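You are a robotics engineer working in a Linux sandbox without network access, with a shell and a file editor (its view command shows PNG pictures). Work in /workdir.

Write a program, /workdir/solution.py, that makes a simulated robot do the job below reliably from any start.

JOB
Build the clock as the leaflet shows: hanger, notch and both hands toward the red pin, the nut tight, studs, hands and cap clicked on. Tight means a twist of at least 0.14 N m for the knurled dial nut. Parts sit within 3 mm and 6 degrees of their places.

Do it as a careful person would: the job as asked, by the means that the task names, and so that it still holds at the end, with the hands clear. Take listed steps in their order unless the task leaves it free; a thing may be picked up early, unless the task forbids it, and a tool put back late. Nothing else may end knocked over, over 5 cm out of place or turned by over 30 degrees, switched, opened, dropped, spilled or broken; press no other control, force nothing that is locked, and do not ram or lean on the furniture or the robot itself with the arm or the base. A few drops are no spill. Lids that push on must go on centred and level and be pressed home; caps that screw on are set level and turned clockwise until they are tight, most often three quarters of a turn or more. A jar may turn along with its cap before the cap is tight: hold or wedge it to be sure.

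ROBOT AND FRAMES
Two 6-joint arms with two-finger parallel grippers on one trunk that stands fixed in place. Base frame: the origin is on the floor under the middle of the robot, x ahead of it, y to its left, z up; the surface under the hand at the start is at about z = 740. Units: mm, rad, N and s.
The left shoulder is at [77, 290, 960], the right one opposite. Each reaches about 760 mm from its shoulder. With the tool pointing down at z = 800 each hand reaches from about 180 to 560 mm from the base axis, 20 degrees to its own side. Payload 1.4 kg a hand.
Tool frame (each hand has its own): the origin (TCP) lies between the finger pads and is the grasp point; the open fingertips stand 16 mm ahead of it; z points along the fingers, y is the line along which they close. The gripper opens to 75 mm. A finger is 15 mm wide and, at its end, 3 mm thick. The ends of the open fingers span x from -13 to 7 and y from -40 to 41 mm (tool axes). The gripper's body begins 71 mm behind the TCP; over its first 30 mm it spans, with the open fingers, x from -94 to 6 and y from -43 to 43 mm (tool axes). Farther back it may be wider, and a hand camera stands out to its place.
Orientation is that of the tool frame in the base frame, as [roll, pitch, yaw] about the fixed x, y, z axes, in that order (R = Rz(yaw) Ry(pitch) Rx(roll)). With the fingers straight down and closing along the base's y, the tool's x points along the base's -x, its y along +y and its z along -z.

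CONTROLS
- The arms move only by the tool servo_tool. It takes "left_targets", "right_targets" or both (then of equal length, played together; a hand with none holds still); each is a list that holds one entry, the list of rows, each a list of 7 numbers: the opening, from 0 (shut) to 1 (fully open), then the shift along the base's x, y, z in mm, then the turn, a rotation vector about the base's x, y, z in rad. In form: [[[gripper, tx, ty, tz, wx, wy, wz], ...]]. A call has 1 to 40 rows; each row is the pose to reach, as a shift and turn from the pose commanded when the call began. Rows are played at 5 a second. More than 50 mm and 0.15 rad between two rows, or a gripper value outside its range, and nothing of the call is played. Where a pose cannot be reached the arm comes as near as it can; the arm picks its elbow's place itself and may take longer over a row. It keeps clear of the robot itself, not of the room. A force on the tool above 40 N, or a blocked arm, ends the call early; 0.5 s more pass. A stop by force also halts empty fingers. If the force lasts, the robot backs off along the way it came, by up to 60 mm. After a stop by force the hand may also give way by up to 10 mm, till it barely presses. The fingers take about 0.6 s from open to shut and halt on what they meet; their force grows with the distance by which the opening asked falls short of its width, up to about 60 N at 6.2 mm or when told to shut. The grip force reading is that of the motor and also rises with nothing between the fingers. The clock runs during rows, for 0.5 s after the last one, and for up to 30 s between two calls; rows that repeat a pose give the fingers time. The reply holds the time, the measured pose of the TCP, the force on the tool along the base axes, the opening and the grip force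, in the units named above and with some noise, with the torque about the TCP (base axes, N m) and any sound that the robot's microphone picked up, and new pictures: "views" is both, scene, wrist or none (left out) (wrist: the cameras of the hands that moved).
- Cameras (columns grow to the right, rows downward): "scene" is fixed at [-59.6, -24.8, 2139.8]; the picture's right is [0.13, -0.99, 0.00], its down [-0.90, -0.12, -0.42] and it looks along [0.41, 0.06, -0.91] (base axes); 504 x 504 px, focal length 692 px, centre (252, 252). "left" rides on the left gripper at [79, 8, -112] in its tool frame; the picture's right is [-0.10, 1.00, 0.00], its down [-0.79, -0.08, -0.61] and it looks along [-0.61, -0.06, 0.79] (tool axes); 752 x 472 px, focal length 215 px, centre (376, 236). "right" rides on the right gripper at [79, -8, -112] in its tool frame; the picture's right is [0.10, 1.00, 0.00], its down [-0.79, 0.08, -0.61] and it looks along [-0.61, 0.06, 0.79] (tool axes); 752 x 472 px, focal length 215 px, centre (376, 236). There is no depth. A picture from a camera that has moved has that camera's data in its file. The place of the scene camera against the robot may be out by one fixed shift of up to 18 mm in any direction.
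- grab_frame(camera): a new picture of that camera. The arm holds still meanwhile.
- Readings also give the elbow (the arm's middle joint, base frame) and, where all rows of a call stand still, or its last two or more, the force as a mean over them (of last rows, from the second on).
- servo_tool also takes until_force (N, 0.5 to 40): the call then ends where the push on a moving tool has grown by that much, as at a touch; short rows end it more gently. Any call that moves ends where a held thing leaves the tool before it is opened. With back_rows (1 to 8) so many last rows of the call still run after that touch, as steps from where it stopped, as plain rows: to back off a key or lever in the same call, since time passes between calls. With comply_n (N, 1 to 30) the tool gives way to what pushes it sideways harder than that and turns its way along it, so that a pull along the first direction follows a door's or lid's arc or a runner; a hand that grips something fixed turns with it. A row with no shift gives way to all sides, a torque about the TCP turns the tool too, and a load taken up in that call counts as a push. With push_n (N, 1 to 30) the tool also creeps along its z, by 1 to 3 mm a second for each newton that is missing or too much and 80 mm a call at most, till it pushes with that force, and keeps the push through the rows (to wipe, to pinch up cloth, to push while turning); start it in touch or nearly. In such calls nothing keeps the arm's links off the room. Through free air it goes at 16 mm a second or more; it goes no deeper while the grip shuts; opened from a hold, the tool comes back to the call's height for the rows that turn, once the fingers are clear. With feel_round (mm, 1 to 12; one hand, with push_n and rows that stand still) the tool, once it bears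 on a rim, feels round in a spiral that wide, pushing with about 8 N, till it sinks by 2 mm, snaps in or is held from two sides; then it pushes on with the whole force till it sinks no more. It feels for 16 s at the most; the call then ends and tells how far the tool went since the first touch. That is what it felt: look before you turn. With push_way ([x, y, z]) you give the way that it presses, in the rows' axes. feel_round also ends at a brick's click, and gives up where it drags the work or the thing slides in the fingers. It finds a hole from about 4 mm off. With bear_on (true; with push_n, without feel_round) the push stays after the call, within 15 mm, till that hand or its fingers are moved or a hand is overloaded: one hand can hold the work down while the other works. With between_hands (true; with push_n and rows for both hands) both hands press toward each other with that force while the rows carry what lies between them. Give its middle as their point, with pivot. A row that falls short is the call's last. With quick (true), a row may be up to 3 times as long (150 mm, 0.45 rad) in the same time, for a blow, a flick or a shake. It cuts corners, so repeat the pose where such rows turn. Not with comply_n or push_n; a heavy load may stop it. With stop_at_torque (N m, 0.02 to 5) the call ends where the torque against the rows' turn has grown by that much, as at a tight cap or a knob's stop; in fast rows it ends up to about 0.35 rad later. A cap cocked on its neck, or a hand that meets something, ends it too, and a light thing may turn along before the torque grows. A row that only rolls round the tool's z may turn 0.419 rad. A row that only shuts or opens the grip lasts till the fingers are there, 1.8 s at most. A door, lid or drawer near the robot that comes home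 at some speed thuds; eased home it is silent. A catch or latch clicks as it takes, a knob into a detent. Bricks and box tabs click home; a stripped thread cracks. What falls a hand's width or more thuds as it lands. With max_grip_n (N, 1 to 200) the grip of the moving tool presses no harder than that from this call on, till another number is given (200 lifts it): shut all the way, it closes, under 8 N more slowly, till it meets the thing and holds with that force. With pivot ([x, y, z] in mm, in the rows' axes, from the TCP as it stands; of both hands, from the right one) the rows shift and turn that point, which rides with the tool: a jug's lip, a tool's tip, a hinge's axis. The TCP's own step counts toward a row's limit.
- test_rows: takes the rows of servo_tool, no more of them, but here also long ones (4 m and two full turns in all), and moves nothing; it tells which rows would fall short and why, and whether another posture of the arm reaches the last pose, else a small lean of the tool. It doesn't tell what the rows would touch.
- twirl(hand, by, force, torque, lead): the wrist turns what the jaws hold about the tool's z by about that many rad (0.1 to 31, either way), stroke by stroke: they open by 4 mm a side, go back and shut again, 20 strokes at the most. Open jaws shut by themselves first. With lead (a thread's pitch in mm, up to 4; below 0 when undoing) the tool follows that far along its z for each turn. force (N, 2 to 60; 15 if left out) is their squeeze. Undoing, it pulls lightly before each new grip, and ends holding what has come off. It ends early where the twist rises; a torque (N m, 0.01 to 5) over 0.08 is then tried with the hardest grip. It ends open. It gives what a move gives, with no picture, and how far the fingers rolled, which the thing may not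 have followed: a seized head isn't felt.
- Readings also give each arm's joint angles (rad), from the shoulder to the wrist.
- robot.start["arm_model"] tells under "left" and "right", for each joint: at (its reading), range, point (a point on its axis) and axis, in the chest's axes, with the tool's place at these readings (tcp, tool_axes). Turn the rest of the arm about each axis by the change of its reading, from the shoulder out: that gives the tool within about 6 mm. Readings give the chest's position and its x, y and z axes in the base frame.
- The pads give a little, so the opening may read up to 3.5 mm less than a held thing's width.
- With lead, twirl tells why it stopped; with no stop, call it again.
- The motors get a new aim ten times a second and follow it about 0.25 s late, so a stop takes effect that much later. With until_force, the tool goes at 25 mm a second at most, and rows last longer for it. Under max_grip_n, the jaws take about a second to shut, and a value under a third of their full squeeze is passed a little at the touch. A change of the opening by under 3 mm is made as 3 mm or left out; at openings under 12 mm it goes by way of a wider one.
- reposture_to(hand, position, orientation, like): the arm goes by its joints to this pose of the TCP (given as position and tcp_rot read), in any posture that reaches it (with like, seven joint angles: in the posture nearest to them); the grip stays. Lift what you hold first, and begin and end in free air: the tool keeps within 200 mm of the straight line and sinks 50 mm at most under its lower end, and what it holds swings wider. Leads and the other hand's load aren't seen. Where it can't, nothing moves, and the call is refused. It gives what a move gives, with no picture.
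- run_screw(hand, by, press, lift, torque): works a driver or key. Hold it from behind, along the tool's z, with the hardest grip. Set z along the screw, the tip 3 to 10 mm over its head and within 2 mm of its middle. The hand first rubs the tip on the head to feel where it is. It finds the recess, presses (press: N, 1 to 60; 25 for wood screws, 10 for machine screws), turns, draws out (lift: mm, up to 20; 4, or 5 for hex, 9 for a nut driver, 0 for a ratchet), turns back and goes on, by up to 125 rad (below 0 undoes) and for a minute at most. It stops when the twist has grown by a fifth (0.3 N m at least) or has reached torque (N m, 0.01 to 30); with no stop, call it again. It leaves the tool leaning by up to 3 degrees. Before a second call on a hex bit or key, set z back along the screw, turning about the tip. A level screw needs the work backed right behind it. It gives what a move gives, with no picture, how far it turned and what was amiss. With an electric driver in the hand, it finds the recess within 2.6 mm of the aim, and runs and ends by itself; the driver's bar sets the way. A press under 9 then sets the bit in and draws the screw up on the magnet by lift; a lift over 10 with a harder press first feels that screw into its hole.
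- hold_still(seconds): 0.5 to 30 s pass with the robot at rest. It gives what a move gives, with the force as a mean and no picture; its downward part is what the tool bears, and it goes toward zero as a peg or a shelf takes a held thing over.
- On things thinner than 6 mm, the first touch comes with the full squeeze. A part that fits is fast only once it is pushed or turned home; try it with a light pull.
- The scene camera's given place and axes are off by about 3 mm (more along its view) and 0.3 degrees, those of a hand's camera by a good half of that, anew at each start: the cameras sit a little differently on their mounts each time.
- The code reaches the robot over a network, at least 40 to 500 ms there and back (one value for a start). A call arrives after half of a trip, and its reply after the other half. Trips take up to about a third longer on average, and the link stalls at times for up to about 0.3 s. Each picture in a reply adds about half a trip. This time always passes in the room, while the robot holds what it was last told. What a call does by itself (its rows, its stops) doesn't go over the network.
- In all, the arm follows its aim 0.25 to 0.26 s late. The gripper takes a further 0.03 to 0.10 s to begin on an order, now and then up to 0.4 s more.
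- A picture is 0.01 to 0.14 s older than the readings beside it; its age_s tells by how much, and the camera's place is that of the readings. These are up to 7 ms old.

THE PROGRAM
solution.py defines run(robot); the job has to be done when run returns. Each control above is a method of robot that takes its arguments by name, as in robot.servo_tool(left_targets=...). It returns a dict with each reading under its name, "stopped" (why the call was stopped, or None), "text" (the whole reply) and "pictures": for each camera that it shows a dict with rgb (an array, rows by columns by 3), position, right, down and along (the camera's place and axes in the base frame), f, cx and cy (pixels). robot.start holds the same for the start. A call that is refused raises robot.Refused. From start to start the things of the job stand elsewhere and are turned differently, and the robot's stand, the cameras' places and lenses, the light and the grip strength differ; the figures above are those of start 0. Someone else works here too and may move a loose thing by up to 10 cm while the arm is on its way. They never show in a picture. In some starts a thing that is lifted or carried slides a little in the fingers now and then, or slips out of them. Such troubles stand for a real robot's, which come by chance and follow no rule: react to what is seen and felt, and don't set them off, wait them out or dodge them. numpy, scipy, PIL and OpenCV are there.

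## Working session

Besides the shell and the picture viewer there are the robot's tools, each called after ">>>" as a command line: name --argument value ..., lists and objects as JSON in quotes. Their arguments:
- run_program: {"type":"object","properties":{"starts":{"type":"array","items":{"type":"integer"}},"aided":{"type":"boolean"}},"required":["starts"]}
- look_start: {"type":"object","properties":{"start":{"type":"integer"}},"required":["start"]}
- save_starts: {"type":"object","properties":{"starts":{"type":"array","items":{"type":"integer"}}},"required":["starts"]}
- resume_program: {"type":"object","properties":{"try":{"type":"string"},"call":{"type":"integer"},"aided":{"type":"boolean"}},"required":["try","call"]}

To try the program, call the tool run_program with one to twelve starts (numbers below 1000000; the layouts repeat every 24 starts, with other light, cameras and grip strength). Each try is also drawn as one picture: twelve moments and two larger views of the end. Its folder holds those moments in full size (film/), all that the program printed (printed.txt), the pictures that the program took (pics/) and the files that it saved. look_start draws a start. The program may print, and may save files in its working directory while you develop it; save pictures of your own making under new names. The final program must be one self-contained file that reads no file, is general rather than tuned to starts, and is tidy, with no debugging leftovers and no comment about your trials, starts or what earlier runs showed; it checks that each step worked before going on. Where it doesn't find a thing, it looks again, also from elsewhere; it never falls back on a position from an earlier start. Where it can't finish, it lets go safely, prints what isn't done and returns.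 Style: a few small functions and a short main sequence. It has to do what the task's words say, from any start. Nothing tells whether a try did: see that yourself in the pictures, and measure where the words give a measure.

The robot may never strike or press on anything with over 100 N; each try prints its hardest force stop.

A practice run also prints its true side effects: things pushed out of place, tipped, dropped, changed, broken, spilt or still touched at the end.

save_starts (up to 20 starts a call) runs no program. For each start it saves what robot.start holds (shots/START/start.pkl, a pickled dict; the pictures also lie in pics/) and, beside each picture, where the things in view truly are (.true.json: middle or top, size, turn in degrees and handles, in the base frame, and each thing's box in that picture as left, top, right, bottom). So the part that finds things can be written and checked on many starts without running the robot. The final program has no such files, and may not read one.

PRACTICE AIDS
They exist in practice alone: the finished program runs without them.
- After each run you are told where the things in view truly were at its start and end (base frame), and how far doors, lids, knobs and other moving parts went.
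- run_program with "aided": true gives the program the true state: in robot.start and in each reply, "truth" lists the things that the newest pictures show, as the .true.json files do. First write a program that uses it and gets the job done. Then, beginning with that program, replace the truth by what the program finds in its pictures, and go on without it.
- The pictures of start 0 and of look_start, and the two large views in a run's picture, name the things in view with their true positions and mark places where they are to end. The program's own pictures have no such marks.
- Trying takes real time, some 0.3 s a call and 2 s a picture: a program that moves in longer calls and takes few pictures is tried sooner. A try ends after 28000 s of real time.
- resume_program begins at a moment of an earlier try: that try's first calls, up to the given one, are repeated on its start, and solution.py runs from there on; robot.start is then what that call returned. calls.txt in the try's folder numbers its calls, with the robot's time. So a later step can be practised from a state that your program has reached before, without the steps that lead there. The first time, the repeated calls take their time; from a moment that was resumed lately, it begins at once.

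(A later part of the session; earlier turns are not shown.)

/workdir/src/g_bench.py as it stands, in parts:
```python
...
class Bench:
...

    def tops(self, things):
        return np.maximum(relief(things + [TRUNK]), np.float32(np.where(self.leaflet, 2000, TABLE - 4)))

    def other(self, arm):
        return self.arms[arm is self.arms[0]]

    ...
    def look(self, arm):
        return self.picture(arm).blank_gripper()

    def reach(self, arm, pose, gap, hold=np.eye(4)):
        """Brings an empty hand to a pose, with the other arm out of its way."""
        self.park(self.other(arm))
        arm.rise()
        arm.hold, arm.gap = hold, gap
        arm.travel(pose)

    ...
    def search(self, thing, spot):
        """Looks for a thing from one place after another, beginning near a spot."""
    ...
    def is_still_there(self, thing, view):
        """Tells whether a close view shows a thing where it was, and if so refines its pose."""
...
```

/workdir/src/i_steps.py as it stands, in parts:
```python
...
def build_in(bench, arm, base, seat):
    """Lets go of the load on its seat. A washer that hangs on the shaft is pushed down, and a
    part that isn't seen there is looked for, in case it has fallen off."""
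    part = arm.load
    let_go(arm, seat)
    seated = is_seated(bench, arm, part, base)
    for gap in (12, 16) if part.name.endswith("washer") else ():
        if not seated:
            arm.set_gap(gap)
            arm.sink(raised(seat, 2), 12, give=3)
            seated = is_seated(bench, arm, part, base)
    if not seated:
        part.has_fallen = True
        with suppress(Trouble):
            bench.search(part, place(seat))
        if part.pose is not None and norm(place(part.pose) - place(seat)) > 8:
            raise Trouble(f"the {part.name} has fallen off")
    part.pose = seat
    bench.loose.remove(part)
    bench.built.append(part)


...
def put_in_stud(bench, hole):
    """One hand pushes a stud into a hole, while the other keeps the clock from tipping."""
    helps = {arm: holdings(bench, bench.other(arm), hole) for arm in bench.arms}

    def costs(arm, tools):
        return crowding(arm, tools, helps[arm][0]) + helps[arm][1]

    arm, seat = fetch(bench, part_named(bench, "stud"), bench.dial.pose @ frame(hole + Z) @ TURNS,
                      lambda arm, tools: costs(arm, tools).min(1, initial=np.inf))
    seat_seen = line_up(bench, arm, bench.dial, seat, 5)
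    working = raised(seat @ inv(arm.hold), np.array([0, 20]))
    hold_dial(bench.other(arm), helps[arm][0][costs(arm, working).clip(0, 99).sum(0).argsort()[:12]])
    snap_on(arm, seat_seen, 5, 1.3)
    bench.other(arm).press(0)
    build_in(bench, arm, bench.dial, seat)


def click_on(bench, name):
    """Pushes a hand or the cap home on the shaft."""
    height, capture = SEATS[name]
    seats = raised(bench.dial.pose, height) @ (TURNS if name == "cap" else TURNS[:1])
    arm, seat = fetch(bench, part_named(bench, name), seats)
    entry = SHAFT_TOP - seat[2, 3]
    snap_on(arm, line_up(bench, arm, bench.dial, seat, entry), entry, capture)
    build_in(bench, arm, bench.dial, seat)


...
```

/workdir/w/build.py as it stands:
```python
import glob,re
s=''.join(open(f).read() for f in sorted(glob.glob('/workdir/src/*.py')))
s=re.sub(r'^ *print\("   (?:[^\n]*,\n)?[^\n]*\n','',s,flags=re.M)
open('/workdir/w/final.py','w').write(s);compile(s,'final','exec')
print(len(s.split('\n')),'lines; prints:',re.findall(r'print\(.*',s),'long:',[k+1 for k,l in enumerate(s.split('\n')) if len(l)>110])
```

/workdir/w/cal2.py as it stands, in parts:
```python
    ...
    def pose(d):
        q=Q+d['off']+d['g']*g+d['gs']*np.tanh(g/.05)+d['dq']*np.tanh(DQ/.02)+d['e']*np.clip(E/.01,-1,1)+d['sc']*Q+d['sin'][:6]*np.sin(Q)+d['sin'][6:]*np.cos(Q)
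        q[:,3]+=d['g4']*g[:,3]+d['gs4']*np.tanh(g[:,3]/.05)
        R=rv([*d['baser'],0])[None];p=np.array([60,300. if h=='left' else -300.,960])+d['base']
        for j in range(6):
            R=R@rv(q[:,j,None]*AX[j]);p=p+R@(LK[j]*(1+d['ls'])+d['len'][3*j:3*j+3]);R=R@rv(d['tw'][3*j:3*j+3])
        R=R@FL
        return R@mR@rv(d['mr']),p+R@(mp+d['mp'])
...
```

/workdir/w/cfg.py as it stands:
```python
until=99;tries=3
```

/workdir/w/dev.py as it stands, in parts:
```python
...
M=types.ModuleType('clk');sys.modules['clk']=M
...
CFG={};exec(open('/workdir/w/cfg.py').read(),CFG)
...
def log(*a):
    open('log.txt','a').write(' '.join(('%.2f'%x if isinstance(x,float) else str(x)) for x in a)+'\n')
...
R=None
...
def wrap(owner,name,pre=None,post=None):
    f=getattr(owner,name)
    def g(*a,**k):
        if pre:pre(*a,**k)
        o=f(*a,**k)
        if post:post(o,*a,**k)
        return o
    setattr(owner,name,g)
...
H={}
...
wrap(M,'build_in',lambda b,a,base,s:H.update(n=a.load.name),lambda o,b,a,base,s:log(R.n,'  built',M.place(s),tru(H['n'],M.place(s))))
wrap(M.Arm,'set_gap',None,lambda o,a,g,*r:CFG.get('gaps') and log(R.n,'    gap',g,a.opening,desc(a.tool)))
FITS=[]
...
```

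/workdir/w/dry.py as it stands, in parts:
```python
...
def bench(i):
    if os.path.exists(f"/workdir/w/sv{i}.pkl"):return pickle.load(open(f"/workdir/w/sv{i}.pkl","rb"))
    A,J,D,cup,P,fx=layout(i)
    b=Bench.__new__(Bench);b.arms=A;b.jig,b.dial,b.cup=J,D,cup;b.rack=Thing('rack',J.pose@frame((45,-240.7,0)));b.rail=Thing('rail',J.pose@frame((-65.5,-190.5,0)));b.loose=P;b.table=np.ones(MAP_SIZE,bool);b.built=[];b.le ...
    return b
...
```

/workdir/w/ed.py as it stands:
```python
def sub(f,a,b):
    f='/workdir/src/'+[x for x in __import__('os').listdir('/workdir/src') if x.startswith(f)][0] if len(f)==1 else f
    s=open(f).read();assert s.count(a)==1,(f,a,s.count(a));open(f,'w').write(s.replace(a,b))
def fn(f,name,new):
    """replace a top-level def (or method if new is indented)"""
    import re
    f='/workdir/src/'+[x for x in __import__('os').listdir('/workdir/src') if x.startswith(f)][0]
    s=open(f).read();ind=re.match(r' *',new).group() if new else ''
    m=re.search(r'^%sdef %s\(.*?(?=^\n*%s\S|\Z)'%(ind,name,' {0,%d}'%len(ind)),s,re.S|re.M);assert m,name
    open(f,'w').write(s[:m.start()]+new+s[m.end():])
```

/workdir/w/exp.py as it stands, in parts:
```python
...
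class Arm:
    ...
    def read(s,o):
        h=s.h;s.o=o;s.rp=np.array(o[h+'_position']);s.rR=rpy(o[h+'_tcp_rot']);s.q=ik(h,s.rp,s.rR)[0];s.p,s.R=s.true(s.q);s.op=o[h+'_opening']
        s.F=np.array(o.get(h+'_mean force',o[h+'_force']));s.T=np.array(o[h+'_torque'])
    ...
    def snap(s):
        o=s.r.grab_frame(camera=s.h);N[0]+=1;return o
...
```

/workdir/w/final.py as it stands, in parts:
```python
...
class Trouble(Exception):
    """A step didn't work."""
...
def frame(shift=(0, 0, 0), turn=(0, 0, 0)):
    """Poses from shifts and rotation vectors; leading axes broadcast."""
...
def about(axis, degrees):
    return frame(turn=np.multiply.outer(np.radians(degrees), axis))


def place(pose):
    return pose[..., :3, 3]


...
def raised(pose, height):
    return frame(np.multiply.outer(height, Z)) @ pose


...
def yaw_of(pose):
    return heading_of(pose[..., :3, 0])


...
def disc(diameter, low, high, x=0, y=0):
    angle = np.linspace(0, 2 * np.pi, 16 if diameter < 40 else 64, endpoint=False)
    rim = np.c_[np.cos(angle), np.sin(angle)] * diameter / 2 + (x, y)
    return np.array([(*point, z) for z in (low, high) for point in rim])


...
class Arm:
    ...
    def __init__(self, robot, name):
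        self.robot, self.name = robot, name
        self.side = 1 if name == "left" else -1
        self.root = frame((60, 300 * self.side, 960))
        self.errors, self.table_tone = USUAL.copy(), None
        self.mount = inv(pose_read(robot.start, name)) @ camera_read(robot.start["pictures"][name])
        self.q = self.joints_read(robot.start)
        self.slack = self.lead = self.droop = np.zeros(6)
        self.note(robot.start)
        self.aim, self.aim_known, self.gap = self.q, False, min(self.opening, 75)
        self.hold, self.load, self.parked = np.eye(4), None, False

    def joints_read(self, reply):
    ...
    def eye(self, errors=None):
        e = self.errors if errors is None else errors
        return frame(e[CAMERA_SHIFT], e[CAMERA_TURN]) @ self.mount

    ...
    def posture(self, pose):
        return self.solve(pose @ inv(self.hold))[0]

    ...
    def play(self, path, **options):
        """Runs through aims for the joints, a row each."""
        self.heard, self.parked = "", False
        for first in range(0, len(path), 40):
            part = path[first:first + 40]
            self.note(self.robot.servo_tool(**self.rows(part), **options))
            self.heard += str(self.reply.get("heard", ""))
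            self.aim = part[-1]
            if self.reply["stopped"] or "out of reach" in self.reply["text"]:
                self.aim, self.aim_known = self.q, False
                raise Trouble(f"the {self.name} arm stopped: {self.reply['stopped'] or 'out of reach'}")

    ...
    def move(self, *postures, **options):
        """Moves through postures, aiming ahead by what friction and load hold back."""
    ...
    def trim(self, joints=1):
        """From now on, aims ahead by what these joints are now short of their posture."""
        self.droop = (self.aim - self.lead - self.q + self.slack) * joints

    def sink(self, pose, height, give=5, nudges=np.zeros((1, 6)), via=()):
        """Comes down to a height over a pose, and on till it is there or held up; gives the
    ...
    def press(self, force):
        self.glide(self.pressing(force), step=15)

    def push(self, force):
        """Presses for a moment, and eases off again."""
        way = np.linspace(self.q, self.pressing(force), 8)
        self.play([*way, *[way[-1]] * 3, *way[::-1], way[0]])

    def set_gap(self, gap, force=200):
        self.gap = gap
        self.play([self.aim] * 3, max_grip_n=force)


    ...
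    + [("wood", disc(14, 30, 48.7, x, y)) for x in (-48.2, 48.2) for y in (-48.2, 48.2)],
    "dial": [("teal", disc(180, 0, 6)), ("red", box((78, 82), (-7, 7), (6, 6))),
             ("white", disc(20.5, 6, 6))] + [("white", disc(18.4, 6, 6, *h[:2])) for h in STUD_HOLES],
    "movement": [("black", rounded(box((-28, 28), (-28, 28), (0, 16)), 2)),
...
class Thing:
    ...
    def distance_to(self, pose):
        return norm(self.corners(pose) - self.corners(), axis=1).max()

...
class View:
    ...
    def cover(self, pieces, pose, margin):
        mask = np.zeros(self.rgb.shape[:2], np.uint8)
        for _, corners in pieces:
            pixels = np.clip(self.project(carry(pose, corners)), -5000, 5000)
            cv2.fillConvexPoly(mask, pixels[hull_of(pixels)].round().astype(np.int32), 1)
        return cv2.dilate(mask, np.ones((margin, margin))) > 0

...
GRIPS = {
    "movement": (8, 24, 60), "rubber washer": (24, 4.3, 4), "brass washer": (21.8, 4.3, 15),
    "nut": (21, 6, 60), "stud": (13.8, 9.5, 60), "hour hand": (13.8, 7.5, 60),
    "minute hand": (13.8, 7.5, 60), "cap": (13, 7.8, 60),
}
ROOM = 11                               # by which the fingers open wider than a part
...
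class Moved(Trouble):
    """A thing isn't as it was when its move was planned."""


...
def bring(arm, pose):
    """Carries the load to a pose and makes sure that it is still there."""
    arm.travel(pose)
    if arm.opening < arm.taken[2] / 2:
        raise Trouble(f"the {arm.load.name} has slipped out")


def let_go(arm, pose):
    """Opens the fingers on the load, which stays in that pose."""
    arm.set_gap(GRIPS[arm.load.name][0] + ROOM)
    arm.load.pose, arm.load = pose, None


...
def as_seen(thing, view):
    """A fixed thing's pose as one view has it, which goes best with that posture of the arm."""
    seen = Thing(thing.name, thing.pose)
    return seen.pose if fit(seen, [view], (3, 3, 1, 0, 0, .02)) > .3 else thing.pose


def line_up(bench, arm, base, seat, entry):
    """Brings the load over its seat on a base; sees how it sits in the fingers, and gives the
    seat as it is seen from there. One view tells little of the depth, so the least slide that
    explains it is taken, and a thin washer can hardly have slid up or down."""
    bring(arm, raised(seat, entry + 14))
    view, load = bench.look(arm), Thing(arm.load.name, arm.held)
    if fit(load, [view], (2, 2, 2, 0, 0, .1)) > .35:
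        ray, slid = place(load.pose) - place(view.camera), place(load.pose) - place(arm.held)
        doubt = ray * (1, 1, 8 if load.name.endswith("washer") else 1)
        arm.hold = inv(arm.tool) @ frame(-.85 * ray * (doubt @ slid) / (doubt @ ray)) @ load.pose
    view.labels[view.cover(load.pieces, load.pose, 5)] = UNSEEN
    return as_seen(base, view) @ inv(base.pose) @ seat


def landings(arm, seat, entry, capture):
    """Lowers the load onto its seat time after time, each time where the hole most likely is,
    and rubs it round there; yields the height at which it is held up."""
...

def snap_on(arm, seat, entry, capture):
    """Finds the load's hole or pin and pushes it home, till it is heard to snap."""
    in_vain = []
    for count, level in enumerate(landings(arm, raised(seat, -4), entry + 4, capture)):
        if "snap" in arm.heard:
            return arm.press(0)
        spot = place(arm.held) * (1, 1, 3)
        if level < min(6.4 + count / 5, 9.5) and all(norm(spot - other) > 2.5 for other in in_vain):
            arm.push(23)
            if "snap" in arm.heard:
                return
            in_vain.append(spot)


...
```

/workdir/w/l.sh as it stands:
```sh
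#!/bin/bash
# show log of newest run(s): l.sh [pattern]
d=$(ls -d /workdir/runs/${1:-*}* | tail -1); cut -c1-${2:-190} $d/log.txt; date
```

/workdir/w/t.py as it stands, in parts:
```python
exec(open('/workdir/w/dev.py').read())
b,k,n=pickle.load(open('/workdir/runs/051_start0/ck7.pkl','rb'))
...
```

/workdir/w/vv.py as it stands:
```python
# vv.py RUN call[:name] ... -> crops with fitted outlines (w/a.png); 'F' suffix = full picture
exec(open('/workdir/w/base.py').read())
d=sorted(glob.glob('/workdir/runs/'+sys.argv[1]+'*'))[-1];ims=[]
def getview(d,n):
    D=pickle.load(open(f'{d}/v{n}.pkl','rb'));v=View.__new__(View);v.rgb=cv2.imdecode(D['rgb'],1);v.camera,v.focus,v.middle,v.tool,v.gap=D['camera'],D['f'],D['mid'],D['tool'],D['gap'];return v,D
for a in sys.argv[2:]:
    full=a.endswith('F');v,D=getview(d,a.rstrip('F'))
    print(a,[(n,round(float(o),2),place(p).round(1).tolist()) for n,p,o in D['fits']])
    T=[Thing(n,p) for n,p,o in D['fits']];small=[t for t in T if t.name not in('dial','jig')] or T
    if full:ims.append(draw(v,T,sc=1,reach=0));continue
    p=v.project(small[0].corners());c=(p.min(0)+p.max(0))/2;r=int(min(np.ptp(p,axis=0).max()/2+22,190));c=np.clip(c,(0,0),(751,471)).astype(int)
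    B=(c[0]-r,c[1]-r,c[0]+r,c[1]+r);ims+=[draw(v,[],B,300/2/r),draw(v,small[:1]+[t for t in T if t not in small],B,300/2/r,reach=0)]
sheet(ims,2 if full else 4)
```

View /workdir/w/a.png

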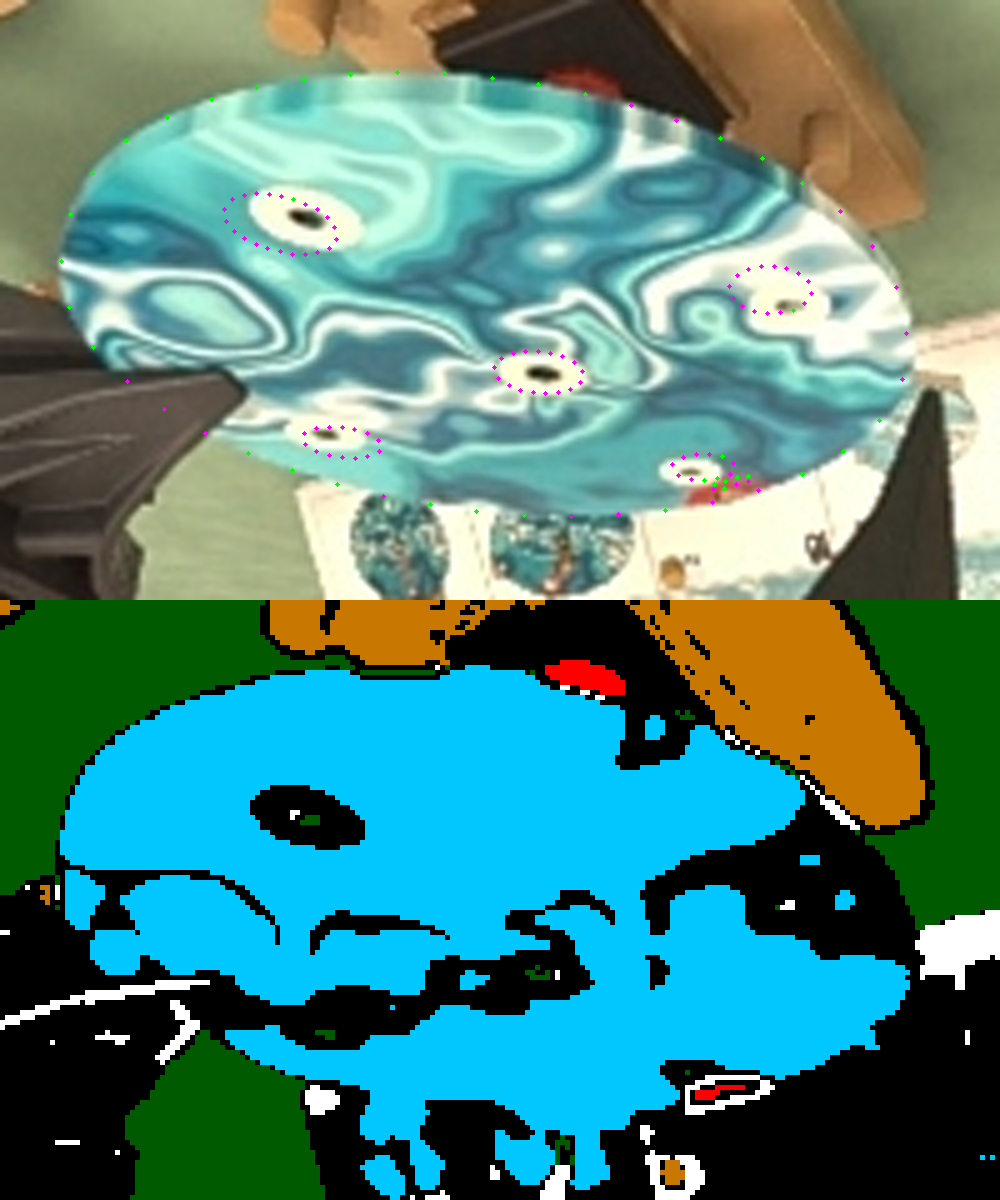

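```bash
cd /workdir; python3 w/vv.py 072_start27 298 353 146 159
```

```text
298 [('dial', 0.52, [564.5, 105.4, 789.7]), ('stud', 0.25, [562.4, 172.5, 791.6])]
353 [('stud', 0.26, [497.4, 104.0, 797.1])]
146 [('brass washer', 0.83, [413.3, -106.3, 740.0])]
159 [('brass washer', 0.9, [404.4, -100.7, 740.0])]
```

View /workdir/w/a.png

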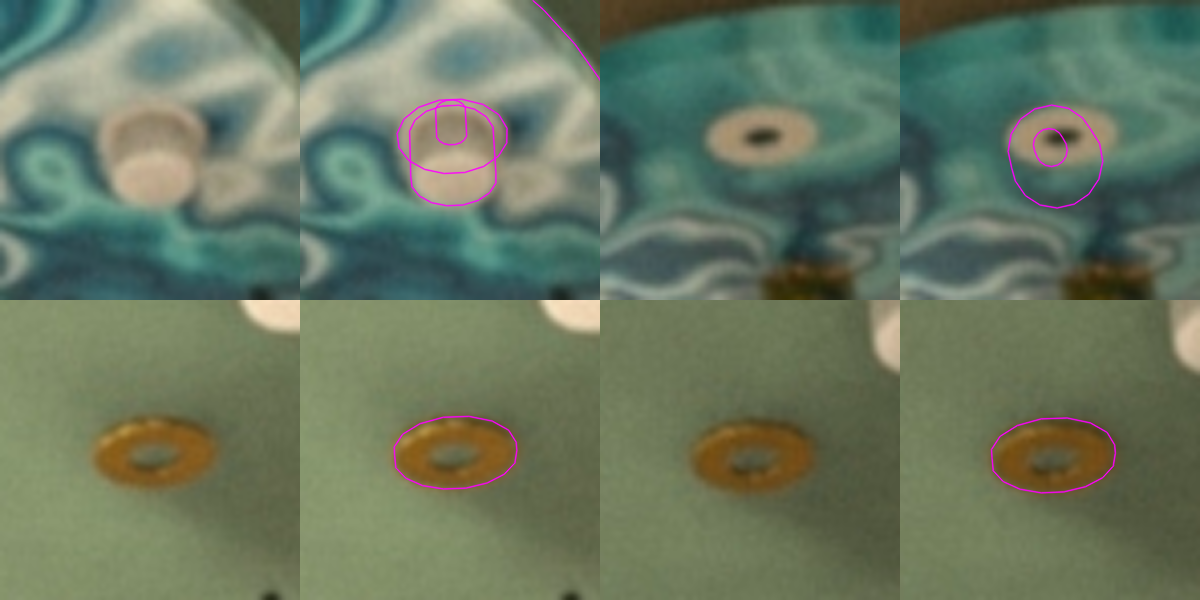

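```bash
cd /workdir; grep -h "out of reach, app" runs/*/log.txt runs/*/printed.txt | sed 's/.*out of reach, approached as far as the arm can://; s/) \[.*/)/' | sort | uniq -c | sort -rn | cut -c1-260 | head -30; grep -h "built.*TRUE.*81[0-9]\.0\] yaw\|built.*TRUE.*82[01]\.0\] yaw" runs/*/log.txt -B12 | grep "hold change\|built\|push" | cut -c1-150
```

```text
      1  row 9 (row 9: the arm would meet the robot's body; short by 7.0 mm and 0.0 rad)
      1  row 7 (row 7: the arm would meet the other arm; short by 5.0 mm and 0.017 rad)
      1  row 24 (row 24: the arm would meet the other arm; short by 19.0 mm and 0.035 rad)
      1  row 23 (row 23: the arm would meet the robot's body; short by 4.0 mm and 0.0 rad)
      1  row 18 (row 18: the arm would meet the other arm; short by 6.0 mm and 0.017 rad)
      1  row 1 (row 1: the arm would meet the robot's body; short by 4.0 mm and 0.0 rad)
      1  row 1 (row 1: the arm would meet the other arm; short by 9.0 mm and 0.0 rad)
      1  row 1 (row 1: the arm can't take that pose from this posture; short by 0.0 mm and 0.052 rad)
447     push l 23 moved [-0.3  0.1 -0.3] snap
##    built_in hour hand 0.86 [ 0.3 -0.  -0.7] 1.99
450   built [509.9  54.5 806.1] TRUE [540.0, 51.0, 812.0] yaw -88.0 tilt 0
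461   hold change [-0.   0.1  0.7] 1.6 deg seat change [1.  0.5 3.2] held [507.2  54.7 837.2] TRUE [550.0, 50.0, 839.0] yaw -89.0 tilt 1
474     push l 23 moved [ 0.1 -0.   0.5] snap
##    built_in minute hand 0.72 [-0.1  1.6  1. ] -0.81
477   built [509.9  54.5 814.1] TRUE [553.0, 50.0, 820.0] yaw -90.0 tilt 0
511   hold change [0.5 0.1 0.1] 5.1 deg seat change [-0.5  1.5  0.3] held [505.6 -47.4 835.8] TRUE [538.0, -50.0, 839.0] yaw -89.0 tilt 1
520     push l 23 moved [-0.3  0.8 -0.5] snap
##    built_in hour hand 0.79 [ 0.5 -0.1 -0.2] -4.06
523   built [507.1 -48.8 808. ] TRUE [539.0, -51.0, 812.0] yaw -94.0 tilt 0
533   hold change [ 0.9 -0.3  1.1] 2.7 deg seat change [-1.8  0.7 -0.2] held [507.6 -48.4 839.8] TRUE [555.0, -50.0, 844.0] yaw -89.0 tilt 1
539     push l 23 moved [0.  0.5 0.6] snap
##    built_in minute hand 0.86 [-0.3  0.4  0.5] -2.20
542   built [507.1 -48.8 816. ] TRUE [553.0, -51.0, 820.0] yaw -92.0 tilt 0
431   hold change [0.5 0.2 0.7] -0.5 deg seat change [-1.5  0.7 -0.3] held [569.6   4.1 844.3] TRUE [590.0, -3.0, 849.0] yaw -92.0 tilt 1
437     push r 23 moved [ 0.4 -0.1  0.2] snap
##    built_in hour hand 0.89 [ 0.9 -0.1 -0.5] -1.02
440   built [569.5   5.6 808. ] TRUE [589.0, 0.0, 812.0] yaw -92.0 tilt 0
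456   hold change [ 0.1  0.3 -0.2] -0.5 deg seat change [-0.3  0.7 -0.2] held [568.2   6.4 840.8] TRUE [599.0, 0.0, 845.0] yaw -90.0 tilt 1
463     push l 23 moved [-0.3  1.  -0.4] snap
##    built_in minute hand 0.82 [-1.2 -0.1  0.8] 0.39
466   built [569.5   5.6 816. ] TRUE [602.0, 1.0, 820.0] yaw -90.0 tilt 0
508   hold change [0.2 0.  0.1] -0.9 deg seat change [0.  0.7 0.3] held [511.8  94.7 842.1] TRUE [537.0, 98.0, 846.0] yaw -92.0 tilt 1
517     push l 23 moved [-0.6  0.4 -0.1] snap
##    built_in hour hand 0.85 [ 0.6 -0.2 -0.6] -0.91
520   built [513.2  94.9 808. ] TRUE [539.0, 100.0, 812.0] yaw -91.0 tilt 0
529   hold change [0.7 0.  0.4] 1.4 deg seat change [-0.4  1.1  0.1] held [511.5  95.2 841.7] TRUE [551.0, 100.0, 845.0] yaw -89.0 tilt 0
534     push l 23 moved [-0.5 -0.5 -0.2] snap
##    built_in minute hand 0.86 [-0.8  0.4  0.9] -1.01
537   built [513.2  94.9 816. ] TRUE [552.0, 100.0, 820.0] yaw -91.0 tilt 0
408   built [508.4 -16.2 790. ] TRUE [521.0, -17.0, 797.0] yaw 155.0 tilt 0
420   hold change [0.9 0.2 0.9] -1.6 deg seat change [ 0.3 -1.  -0.8] held [508.7  50.  843.2] TRUE [540.0, 50.0, 848.0] yaw -91.0 tilt 1
426     push r 23 moved [-0.6 -0.8 -0.3] snap
##    built_in hour hand 0.86 [ 0.3  0.7 -0.5] 0.54
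429   built [508.5  50.  808. ] TRUE [540.0, 50.0, 812.0] yaw -89.0 tilt 0
439   hold change [0.5 0.2 0.1] 1.3 deg seat change [ 0.3 -0.8 -0.1] held [508.   50.5 842.4] TRUE [552.0, 51.0, 847.0] yaw -89.0 tilt 0
450     push l 23 moved [ 0.1  0.7 -0.7] snap
##    built_in minute hand 0.83 [-0.8  0.8  0. ] -0.33
453   built [508.5  50.  816. ] TRUE [552.0, 50.0, 820.0] yaw -90.0 tilt 0
```

```bash
cd /workdir; python3 w/vv.py 061_start69 511 533 523 542; sed -n 163,168p runs/072_start36/times.txt
```

```text
511 [('hour hand', 0.6, [506.9, -48.0, 834.9]), ('dial', 0.46, [506.6, -47.3, 789.3])]
533 [('minute hand', 0.68, [509.5, -49.3, 838.8]), ('dial', 0.44, [505.3, -48.1, 788.8])]
523 [('dial', 0.48, [505.8, -47.4, 789.6]), ('hour hand', 0.79, [506.4, -47.5, 808.5])]
542 [('dial', 0.45, [506.2, -47.8, 789.4]), ('minute hand', 0.86, [505.9, -47.4, 816.9])]
163 servo_tool 1.4 0.6
164 servo_tool 1.4 0.5
165 servo_tool 3.0 1.2
166 servo_tool 1.4 0.5
167 servo_tool 3.0 1.0
168 reposture_to 0.7 0.3
```

View /workdir/w/a.png

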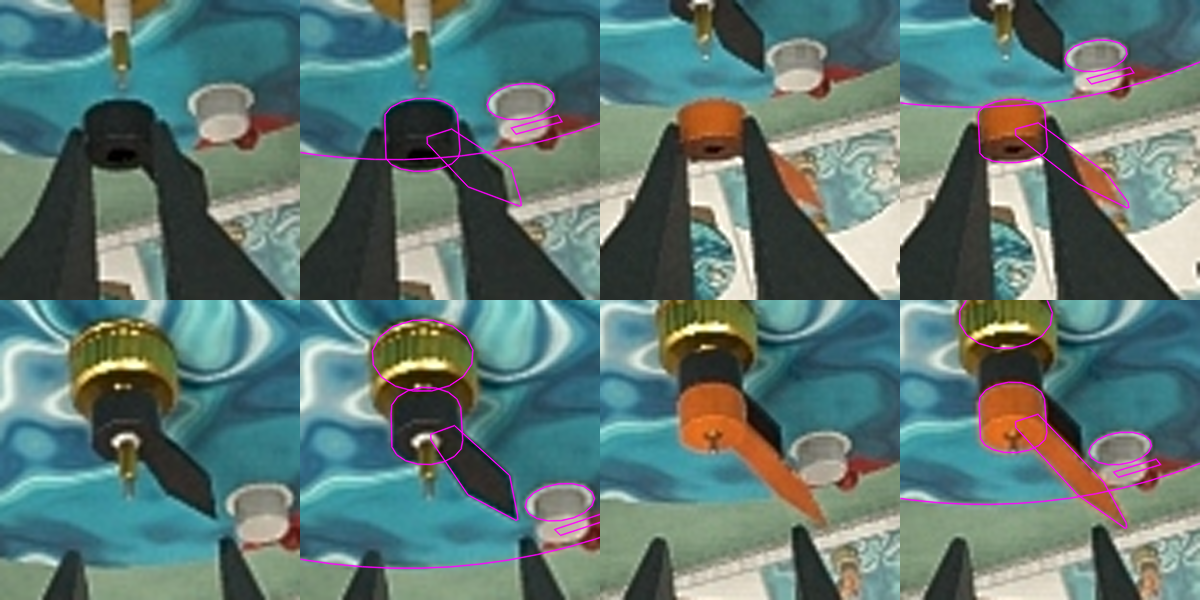

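```bash
cd /workdir; python3 - <<'E'
exec(open('w/ed.py').read())
sub('c','''    "dial": [("teal", disc(180, 0, 6)), ("red", box((78, 82), (-7, 7), (6, 6))),
             ("white", disc(20.5, 6, 6))] + [("white", disc(18.4, 6, 6, *h[:2])) for h in STUD_HOLES],''',
'''    "dial": [("teal", disc(180, 0, 6)), ("red", box((78, 82), (-7, 7), (6, 6.1))),
             ("white", disc(20.5, 6, 6.1))] + [("white", disc(18.4, 6, 6.1, *h[:2])) for h in STUD_HOLES],''')
fn('h','pick','''def come_down(arm, pose, flat):
    """Lowers the open fingers round a part; gives the height at which they are held up. Round a
    flat one they go down to the table, and land once more if they have slid along it."""
    arm.move(*arm.posture(raised(pose, np.array([23, 16]))), step=6)
    arm.trim(AXES @ Y)
    height = arm.sink(raised(pose, -4 * flat), 1 + 3 * flat, give=3) - 4 * flat
    if flat and norm((place(arm.held) - place(pose))[:2]) > 2:
        arm.sink(raised(pose, height), .5, via=[arm.posture(raised(pose, height + 6))])
    arm.droop = np.zeros(6)
    return height


def pick(bench, arm, thing, grasp):
    """Takes a part off the table, after a last look at it."""
    width, height, squeeze = GRIPS[thing.name]
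    planned, flat = thing.pose, thing.name.endswith("washer")
    bench.reach(arm, raised(planned, 30), width + ROOM, inv(grasp))
    if not bench.is_still_there(thing, bench.look(arm)):
        bench.search(thing, place(planned))
        if thing.distance_to(planned) > 4:
            raise Moved(f"the {thing.name} has moved")
        bench.reach(arm, raised(planned, 30), width + ROOM, inv(grasp))
    left = come_down(arm, thing.pose, flat)
    if left > 3:
        bench.search(thing, place(thing.pose))
        raise Trouble(f"the fingers don't get down to the {thing.name}")
    if flat or left > 1:
        arm.press(min(squeeze / 2, 5) * flat)
    arm.set_gap(0, squeeze)
    if not .6 * width < arm.opening < width + 6:
        arm.set_gap(width + ROOM)
        bench.search(thing, place(thing.pose))
        raise Moved(f"the fingers missed the {thing.name}")
    arm.hold = inv(arm.tool) @ thing.pose
    arm.hold = frame(-place(arm.hold @ frame(height * Z)) * Y) @ arm.hold
    arm.load, arm.taken = thing, (arm.held, arm.hold, arm.opening)
''')
fn('h','line_up','''def line_up(bench, arm, base, seat, entry):
    """Brings the load over its seat on a base; sees how it sits in the fingers, and gives the
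    seat as it is seen from there. One view tells little of the depth, so the least slide that
    explains it is taken, and a thin washer can hardly have slid up or down. A hand's blade is
    half hidden by a finger, so its turn is believed only in part."""
    bring(arm, raised(seat, entry + 14))
    view, load = bench.look(arm), Thing(arm.load.name, arm.held)
    if fit(load, [view], (2, 2, 2, 0, 0, .1)) > .35:
        ray, slid = place(load.pose) - place(view.camera), place(load.pose) - place(arm.held)
        doubt = ray * (1, 1, 8 if load.name.endswith("washer") else 1)
        turned = yaw_of(inv(arm.held) @ load.pose) * load.name.endswith("hand")
        arm.hold = (inv(arm.tool) @ frame(-.85 * ray * (doubt @ slid) / (doubt @ ray))
                    @ load.pose @ about(Z, -np.clip(turned / 2, -2, 2)))
    view.labels[view.cover(load.pieces, load.pose, 5)] = UNSEEN
    return as_seen(base, view) @ inv(base.pose) @ seat
''')
sub('h','''    """A thing isn't as it was when its move was planned."""''','''    """A thing isn't as it was when its move was planned, so that is to be planned anew."""''')
sub('i','''    part.pose = seat
    bench.loose.remove(part)
    bench.built.append(part)
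''','''    bench.note_built(part, seat)
''')
sub('g','''    def tops(self, things):''','''    def note_built(self, part, seat):
        part.pose = seat
        self.loose.remove(part)
        self.built.append(part)

    def tops(self, things):''')
sub('i','''    snap_on(arm, seat_seen, 5, 1.3)
    bench.other(arm).press(0)
    build_in(bench, arm, bench.dial, seat)
''','''    snap_on(arm, seat_seen, 5, 1.3)
    bench.note_built(let_go(arm, seat), seat)
    bench.other(arm).press(0)
''')
sub('i','''entry), entry, capture)
    build_in(bench, arm, bench.dial, seat)
''','''entry), entry, capture)
    bench.note_built(let_go(arm, seat), seat)
''')
E
grep -n "let_go(" src/*
```

```text
src/h_handling.py:60:def let_go(arm, pose):
src/h_handling.py:81:    let_go(arm, frame((place(arm.held) - place(pose)) * (1, 1, 0)) @ pose)
src/i_steps.py:35:    let_go(arm, seat)
src/i_steps.py:254:    bench.note_built(let_go(arm, seat), seat)
src/i_steps.py:265:    bench.note_built(let_go(arm, seat), seat)
```

```bash
cd /workdir; python3 - <<'E'
exec(open('w/ed.py').read())
fn('h','let_go','''def let_go(arm, pose):
    """Opens the fingers on the load, which stays in that pose."""
    part, arm.load = arm.load, None
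    part.pose = pose
    arm.set_gap(GRIPS[part.name][0] + ROOM)
''')
fn('h','snap_on','''def snap_on(arm, seat, entry, capture):
    """Finds the load's hole or pin and pushes it home, till it is heard to snap."""
    arm.heard, in_vain = "", []
    for count, level in enumerate(landings(arm, raised(seat, -4), entry + 4, capture)):
        spot = place(arm.held) * (1, 1, 3)
        if level < min(6.4 + count / 5, 9.5) and all(norm(spot - other) > 2.5 for other in in_vain):
            with suppress(Trouble):
                arm.push(23)
            in_vain.append(spot)
        if "snap" in arm.heard:
            return
''')
sub('b','''        self.heard, self.parked = "", False
''','''        self.parked = False
''')
sub('b','''        self.hold, self.load, self.parked = np.eye(4), None, False
''','''        self.hold, self.load, self.parked, self.heard = np.eye(4), None, False, ""
''')
sub('g','''    def note_built(self, part, seat):
        part.pose = seat
''','''    def note_built(self, part):
''')
sub('i','''    bench.note_built(part, seat)
''','''    part.pose = seat
    bench.note_built(part)


def leave_clicked(bench, arm, seat):
    """Lets go of a part that has clicked home; it counts as built even if the arm then stops."""
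    bench.note_built(arm.load)
    with suppress(Trouble):
        let_go(arm, seat)
''')
sub('i','''    bench.note_built(let_go(arm, seat), seat)
    bench.other(arm).press(0)
''','''    leave_clicked(bench, arm, seat)
''')
sub('i','''    bench.note_built(let_go(arm, seat), seat)
''','''    leave_clicked(bench, arm, seat)
''')
sub('w/dev.py','''wrap(M.Arm,'set_gap\'''','''wrap(M,'leave_clicked',lambda b,a,s:H.update(n=a.load.name),lambda o,b,a,s:log(R.n,'  built',M.place(s)))
wrap(M.Arm,'set_gap\'''')
sub('w/dev.py','''wrap(M.Arm,'set_gap',None,lambda o,a,g,*r:CFG.get('gaps') and''','''wrap(M.Arm,'set_gap',None,lambda o,a,g,*r:(CFG.get('gaps') or (g==0 and r and r[0]<20)) and''')
E
python3 w/build.py
```

```text
1652 lines; prints: ['print(things, margin=0):', 'print(others)', 'print(trouble)', 'print("Not done: " + ", ".join(name for name, _ in to_do) if to_do else "The clock is built.")'] long: []
```

>>> run_program --starts '[51,37]' --aided true

```text
start 51: the program ran to its end; ended at 1761 s after 560 calls; force stops 0; side effects: none; picture: runs/073_start51/film.png
truly, at the start (base frame, mm): clock movement middle [405.0, 124.0, 769.0], turned -108.0 degrees; poured dial middle [625.0, 335.0, 795.0], turned -125.0 degrees; rubber washer middle [518.0, -27.0, 741.0], turned -171.0 degrees; brass washer middle [418.0, -109.0, 741.0], turned -153.0 degrees; knurled dial nut middle [382.0, 57.0, 744.0], turned 97.0 degrees; hour stud middle [399.0, -54.0, 747.0], turned 101.0 degrees; hour stud middle [478.0, 8.0, 747.0], turned 132.0 degrees; hour stud middle [631.0, -250.0, 747.0], turned 27.0 degrees; hour stud middle [643.0, -111.0, 747.0], turned -4.0 degrees; short hour hand middle [415.0, 502.0, 744.0], turned -2.0 degrees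; long minute hand middle [465.0, 330.0, 744.0], turned -59.0 degrees; centre cap middle [370.0, -135.0, 745.0], turned -70.0 degrees
truly, at the end (base frame, mm): poured dial middle [569.0, 100.0, 792.0], turned -90.0 degrees; brass washer middle [569.0, 100.0, 796.0], turned -129.0 degrees; knurled dial nut middle [570.0, 100.0, 801.0], turned 76.0 degrees; hour stud middle [635.0, 100.0, 797.0], turned 121.0 degrees; hour stud middle [570.0, 166.0, 797.0], turned 131.0 degrees; hour stud middle [569.0, 34.0, 797.0], turned 147.0 degrees; hour stud middle [503.0, 100.0, 797.0], turned 19.0 degrees; short hour hand middle [589.0, 100.0, 812.0], turned -90.0 degrees; long minute hand middle [602.0, 100.0, 820.0], turned -90.0 degrees; centre cap middle [570.0, 100.0, 830.0], turned -90.0 degrees
the stud doesn't find its seat
END at step 15 of 15 calls 560 time 1761.2 real 1471

start 37: the program ran to its end; ended at 2534 s after 750 calls; force stops 0; side effects: none; picture: runs/073_start37/film.png
truly, at the start (base frame, mm): clock movement middle [265.0, 294.0, 769.0], turned 178.0 degrees; poured dial middle [575.0, 385.0, 795.0], turned -125.0 degrees; rubber washer middle [337.0, 58.0, 741.0], turned 165.0 degrees; brass washer middle [401.0, -68.0, 741.0], turned 151.0 degrees; knurled dial nut middle [327.0, -77.0, 744.0], turned -45.0 degrees; hour stud middle [397.0, -116.0, 747.0], turned -39.0 degrees; hour stud middle [509.0, 226.0, 747.0], turned 48.0 degrees; hour stud middle [435.0, 52.0, 747.0], turned 161.0 degrees; hour stud middle [597.0, -189.0, 747.0], turned 20.0 degrees; short hour hand middle [349.0, 252.0, 744.0], turned 151.0 degrees; long minute hand middle [317.0, 407.0, 744.0], turned 2.0 degrees; centre cap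 middle [516.0, -95.0, 745.0], turned 46.0 degrees
truly, at the end (base frame, mm): poured dial middle [520.0, 149.0, 792.0], turned -90.0 degrees; knurled dial nut middle [520.0, 150.0, 801.0], turned -48.0 degrees; hour stud middle [586.0, 149.0, 797.0], turned -20.0 degrees; hour stud middle [521.0, 215.0, 797.0], turned 180.0 degrees; short hour hand middle [349.0, 252.0, 744.0], turned 151.0 degrees; long minute hand middle [317.0, 407.0, 744.0], turned 2.0 degrees; centre cap middle [516.0, -95.0, 745.0], turned 46.0 degrees
the stud can't be found
the movement doesn't go into its pocket
the left arm stopped: stopped in row 11 (left hand): the held thing left the tool; the commanded pose is now the measured one
the rubber washer has slipped out
the stud can't be found
the stud can't be found
the stud can't be found
END at step 11 of 15 calls 750 time 2533.6 real 1839
```

```bash
cd /workdir; w/l.sh 073_start37 170 | grep -v "stroke 0\.\|press\|can_follow" | head -150
```

```text
===== 0 finding the parts call 0 time 0 real 0
    jig [520.9 150.5 740. ] yaw -0.1 lean 0
    dial [576.5 385.9 792. ] yaw -35.2 lean 0
    cup [576.4 386.  740. ] yaw -35.1 lean 0
    rack [565.5 -90.1 740. ] yaw -0.1 lean 0
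    rail [455.2 -39.7 740. ] yaw -0.1 lean 0
    movement [266.3 306.6 740. ] yaw -92.5 lean 0
    minute hand [319.2 376.3 740. ] yaw 92.0 lean 0
    hour hand [359.  270.5 740. ] yaw -119.8 lean 0
    rubber washer [337.   58.4 740. ] yaw 0.0 lean 0
    nut [326.5 -76.2 740. ] yaw 0.0 lean 0
    brass washer [401.  -67.1 740. ] yaw 0.0 lean 0
    cap [516.5 -94.3 740. ] yaw 0.0 lean 0
    stud [ 596.7 -188.8  740. ] yaw 0.0 lean 0
    stud [435.1  52.6 740. ] yaw 0.0 lean 0
    stud [ 396.6 -115.1  740. ] yaw 0.0 lean 0
    stud [509.9 226.5 740. ] yaw 0.0 lean 0
    missing []
===== 1 making room call 73 time 166.60 real 120
73 pick left stud [509.9 226.5 740. ] lean 0 [509.9 226.  763.1] h90 t15 r0
76   still False [509.9 226.5 740. ] yaw 0.00 TRUE [509.0, 226.0, 747.0] yaw 48.0 tilt 0
76 search stud [509.9 226.5 740. ]
86   found [509.6 226.8 740. ] lean 0 TRUE [509.0, 226.0, 747.0] yaw 48.0 tilt 0
91     sink l [-0.1 -1.4 -0.7] F [-0.6, 0.4, 1.0]
92   picked, opening 12.20 tool off [-0.4 -1.3 -1.4]
92 put_down left [264.  48. 740.] lean 0 [262.8  49.4 761.7] h-50 t15 r0
96     sink l [-1.1  0.4  3.4] F [-0.3, 0.4, 5.3]
98 search stud [264.  48. 740.]
## the stud can't be found
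===== 2 the movement call 184 time 577.40 real 376
184 pick left movement [266.3 306.6 740. ] lean 0 [265.4 309.4 777.3] h-72 t25 r0
187   still True [269.7 306.6 740. ] yaw -92.70 TRUE [265.0, 294.0, 769.0] yaw 178.0 tilt 0
190     sink l [ 0.8 -1.1  0.4] F [-0.4, 0.3, 1.0]
191   picked, opening 6.30 tool off [ 0.5 -1.7 -0.3]
191 line_up left [519.7 150.1 807. ] h20 t25 r-0 spare 84
194   hold change [-2.1 -0.8 -3.5] 5.6 deg seat change [ 1.   0.2 -0.5] held [515.2 148.9 789.9] TRUE [527.0, 150.0, 817.0] yaw -84.0 tilt 1
##    movement [ 4.9 -0.6  8. ]
##    movement [ 4.6 -1.2  7.9]
##    movement [ 5.8 -0.5  7.5]
##    movement [ 4.  -2.   8.4]
##    movement [ 6.8 -2.4  8.2]
## the movement doesn't go into its pocket
230 put_down left [269.7 306.6 740. ] lean 0 [269.4 307.7 777. ] h-73 t25 r-0
232     sink l [-2.   1.1  9.1] F [-4.0, 0.1, 14.2]
234 pick left movement [268.  307.7 740. ] lean 0 [267.1 310.5 777.3] h-73 t25 r-0
237   still True [267.2 306.5 740. ] yaw -87.26 TRUE [264.0, 295.0, 769.0] yaw -177.0 tilt 0
240     sink l [ 0.3 -0.9 -0.1] F [-0.3, 0.0, 1.2]
241   picked, opening 6.30 tool off [ 0.2 -0.9 -0.2]
241 line_up left [519.  149.8 807.1] h20 t25 r0 spare 84
244   hold change [-0.2  0.3 -0.3] 0.3 deg seat change [ 0.5 -0.2 -0.4] held [518.2 150.7 792.5] TRUE [528.0, 150.0, 822.0] yaw -90.0 tilt 1
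##    movement [ 0.5  0.5 -0.8]
##    built_in movement 0.51 [ 1.4  0.6 -1.1] 0.09
253   built [520.9 150.5 770. ] TRUE [531.0, 150.0, 799.0] yaw -90.0 tilt 0
===== 3 the rubber washer call 253 time 753.70 real 465
254 pick left rubber washer [337.   58.4 740. ] lean 0 [334.8  60.3 757.6] h-40 t25 r0
256   still True [339.1  57.3 740. ] yaw 0.00 TRUE [337.0, 58.0, 741.0] yaw 165.0 tilt 0
259     sink l [-1.7 -0.2  4. ] F [-0.2, 1.3, 3.9]
261     gap 0 20.10 [335.   59.1 757.8] h-40 t24 r0
261   picked, opening 20.10 tool off [-1.9 -0.1  0.2]
261 line_up left [516.8 151.9 807.8] h-20 t24 r0 spare 98
   !! 262 stopped in row 11 (left hand): the held thing left the tool; the commanded pose is now the measured one thud 
## the left arm stopped: stopped in row 11 (left hand): the held thing left the tool; the commanded pose is now the measured one
263 put_down left [338.3  56.3 740. ] lean 0 [335.   59.1 757.8] h-40 t24 r0
## the rubber washer has slipped out
265 search rubber washer [336.7  57.3 754.2]
268   found [342.   50.5 740. ] lean 0 TRUE [341.0, 51.0, 741.0] yaw 162.0 tilt 0
268 pick left rubber washer [342.   50.5 740. ] lean 0 [339.8  52.3 757.6] h-40 t25 r0
271   still True [343.3  50.8 740. ] yaw 0.00 TRUE [341.0, 51.0, 741.0] yaw 162.0 tilt 0
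274     sink l [0.5 1.  4.1] F [-2.6, 1.4, 4.7]
276     gap 0 20.50 [341.6  54.  757.8] h-40 t25 r-0
276   picked, opening 20.50 tool off [0.5 1.3 0.2]
276 line_up left [517.7 151.6 807.8] h-20 t25 r-0 spare 99
279   hold change [ 1.7 -0.7  0.1] -0.0 deg seat change [ 0.7 -0.1 -0.9] held [521.6 150.4 843. ] TRUE [518.0, 151.0, 846.0] yaw -176.0 tilt 1
284     sink l [ 2.9  0.1 14.3] F [1.3, -0.1, 2.4]
285     sink l [ 1.6  0.3 16.1] F [-2.2, 0.8, 2.8]
290     sink l [ 0.2 -0.1 -0.1] F [-0.6, -0.1, 1.8]
##    built_in rubber washer 0.70 [-0.6  0.6  0.2] -0.00
293   built [520.9 150.5 786. ] TRUE [519.0, 150.0, 787.0] yaw -177.0 tilt 0
===== 4 the dial call 293 time 859.40 real 519
##    dial 0.67 [580.  389.1 794.1]
302     gap 0 12.50 [499.4 405.  800.6] h-102 t-0 r68
##    dial in hand 0.70 [ 0.2 -1.1 -1.4] [ 0.2  0.4 -0.6] off [-3.  -2.6 70.4] [ 0.9  1.3 -0.7]
##    dial in hand 0.69 [-0.2  0.1  0.5] [-0.  -0.1 -0. ] off [-2.4 -1.4 58.7] [ 0.  -0.6  0.1]
316     sink l [ 2.6 -0.6 18.5] F [-1.1, 1.5, 1.4]
319     sink l [ 2.   0.3 10. ] F [-1.5, 1.2, 2.8]
321     sink l [2.1 0.6 9.5] F [-0.8, -0.3, 3.2]
323     sink l [ 1.6 -0.3  9.1] F [-2.6, -0.2, 3.1]
327     sink l [ 0.8 -0.1  0.5] F [-1.4, 0.8, 1.7]
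##    dial on 0.69 [-3.4 -2.1  1.4] [-0.1  0.3 -0.3]
===== 5 the brass washer call 330 time 963.40 real 582
331 pick left brass washer [401.  -67.1 740. ] lean 0 [397.  -62.3 756.4] h-50 t40 r0
334   still True [400.  -69.4 740. ] yaw 0.00 TRUE [401.0, -68.0, 741.0] yaw 151.0 tilt 0
337     sink l [-1.9  0.9  4.2] F [-2.0, 2.2, 4.4]
339     sink l [-0.2 -1.9  0.4] F [-0.5, 1.3, 4.1]
341     gap 0 19.50 [394.4 -65.7 755.9] h-50 t40 r-0
341   picked, opening 19.50 tool off [-1.5 -1.1 -0.5]
341 line_up left [517.7 156.  814.9] h-60 t40 r-0 spare 127
344   hold change [-0.6  1.3 -0.5] 0.0 deg seat change [-1.5 -1.  -0.2] held [519.4 152.4 840.7] TRUE [519.0, 152.0, 841.0] yaw 142.0 tilt 1
349     sink l [ 1.6 -1.7  7. ] F [0.1, 1.5, 5.4]
352     sink l [ 0.1 -0.7 -0.6] F [1.2, 0.4, 1.2]
##    built_in brass washer 0.78 [ 0.3 -0.5 -0.4] -0.00
355   built [520.9 150.5 795. ] TRUE [519.0, 149.0, 796.0] yaw 141.0 tilt 0
===== 6 the nut call 355 time 1024.00 real 618
356 pick left nut [326.5 -76.2 740. ] lean 0 [325.  -73.7 759.3] h-60 t25 r0
358   still True [327.6 -78.  740. ] yaw 0.00 TRUE [327.0, -77.0, 744.0] yaw -45.0 tilt 0
360     sink l [-1.9  0.8 -1.2] F [0.0, 0.3, 0.7]
361   picked, opening 19.10 tool off [-1.5  0.2 -1.2]
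361 line_up left [517.3 151.8 818.6] h-20 t25 r-0 spare 96
364   hold change [ 0.6 -0.1  0.5] 0.0 deg seat change [-1.5 -0.9  0.2] held [520.1 151.2 842.9] TRUE [519.0, 152.0, 847.0] yaw -5.0 tilt 0
369     sink l [ 0.1 -0.9  6.4] F [0.0, 0.5, 3.8]
373     sink l [ 1.2 -0.4  1.8] F [1.6, -0.1, 4.6]
##    built_in nut 0.65 [-0.5  0.4  0.9] -0.00
376   built [520.9 150.5 802.5] TRUE [519.0, 149.0, 807.0] yaw -6.0 tilt 0
===== 7 tightening the nut call 376 time 1069.80 real 653
   !! 440 stopped in row 3 (left hand): the torque grew by the amount asked; the commanded pose is now the measured one None 
##    stroke -0.02 True
##    twist 0.16
##    twist 0.20
##    twist 0.35
##    twist 0.45
===== 8 stud 1 call 448 time 1324.20 real 880
450 pick left stud [435.1  52.6 740. ] lean 0 [432.6  54.  767.3] h-30 t25 r0
452   still True [436.6  52.3 740. ] yaw 0.00 TRUE [435.0, 52.0, 747.0] yaw 161.0 tilt 0
454     sink l [-1.2 -0.9 -0.5] F [0.0, 0.4, -0.1]
455   picked, opening 12.20 tool off [-1.1 -0.7 -1. ]
455 line_up left [517.5 217.3 816.3] h-10 t25 r-0 spare 114
458   hold change [ 0.6 -0.6  0.4] 0.0 deg seat change [ 0.9 -0.6 -0.1] held [521.6 216.7 808.5] TRUE [520.0, 217.0, 816.0] yaw -180.0 tilt 2
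461     sink r [ 0.2  1.9 13.5] F [0.0, 0.4, 1.7]
464     sink l [ 1.4 -0.3  4.5] F [0.6, -0.3, 5.3]
   !! 465 None snap 
465     push l 23 moved [-0.1  0.1 -0.7] snap
466   built [520.9 216.7 790. ]
===== 9 stud 2 call 466 time 1369.70 real 916
468 pick left stud [ 396.6 -115.1  740. ] lean 0 [ 394. -112.  767.] h-50 t30 r0
471   still True [ 397.1 -115.7  740. ] yaw 0.00 TRUE [397.0, -116.0, 747.0] yaw -39.0 tilt 0
473     sink l [-2.   0.5 -1.3] F [-0.5, 1.4, 0.5]
474   picked, opening 12.20 tool off [-1.3 -0.3 -1. ]
474 line_up left [583.  152.7 816. ] h-30 t30 r0 spare 56
477   hold change [ 1.  -0.   0.9] -0.0 deg seat change [-0.8 -3.   0.2] held [586.9 152.1 808.8] TRUE [587.0, 153.0, 816.0] yaw -19.0 tilt 2
480     sink r [ 2.5  3.3 13.7] F [0.1, -0.4, 1.4]
482     sink l [ 2.5 -1.6  8.6] F [0.7, -0.7, 3.5]
484     sink l [ 4.5 -2.   8.3] F [1.9, -0.6, 4.2]
486     sink l [ 1.8 -1.7  8.3] F [1.4, 0.1, 4.6]
488     sink l [ 1.8 -0.8  8.4] F [1.5, 1.0, 3.8]
489     sink l [-1.9  0.8  8.8] F [1.6, -0.1, 2.1]
491     sink l [-0.   0.2  8.5] F [0.7, 0.2, 4.2]
493     sink l [ 0.8 -1.3  8.2] F [0.0, 0.7, 3.7]
495     sink l [ 1.6 -0.2  8.5] F [-0.3, -0.2, 3.9]
496     sink l [-2.2 -0.4  9.5] F [7.9, -1.4, 2.2]
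498     sink l [1.4 0.4 8.3] F [0.7, 0.3, 4.3]
```

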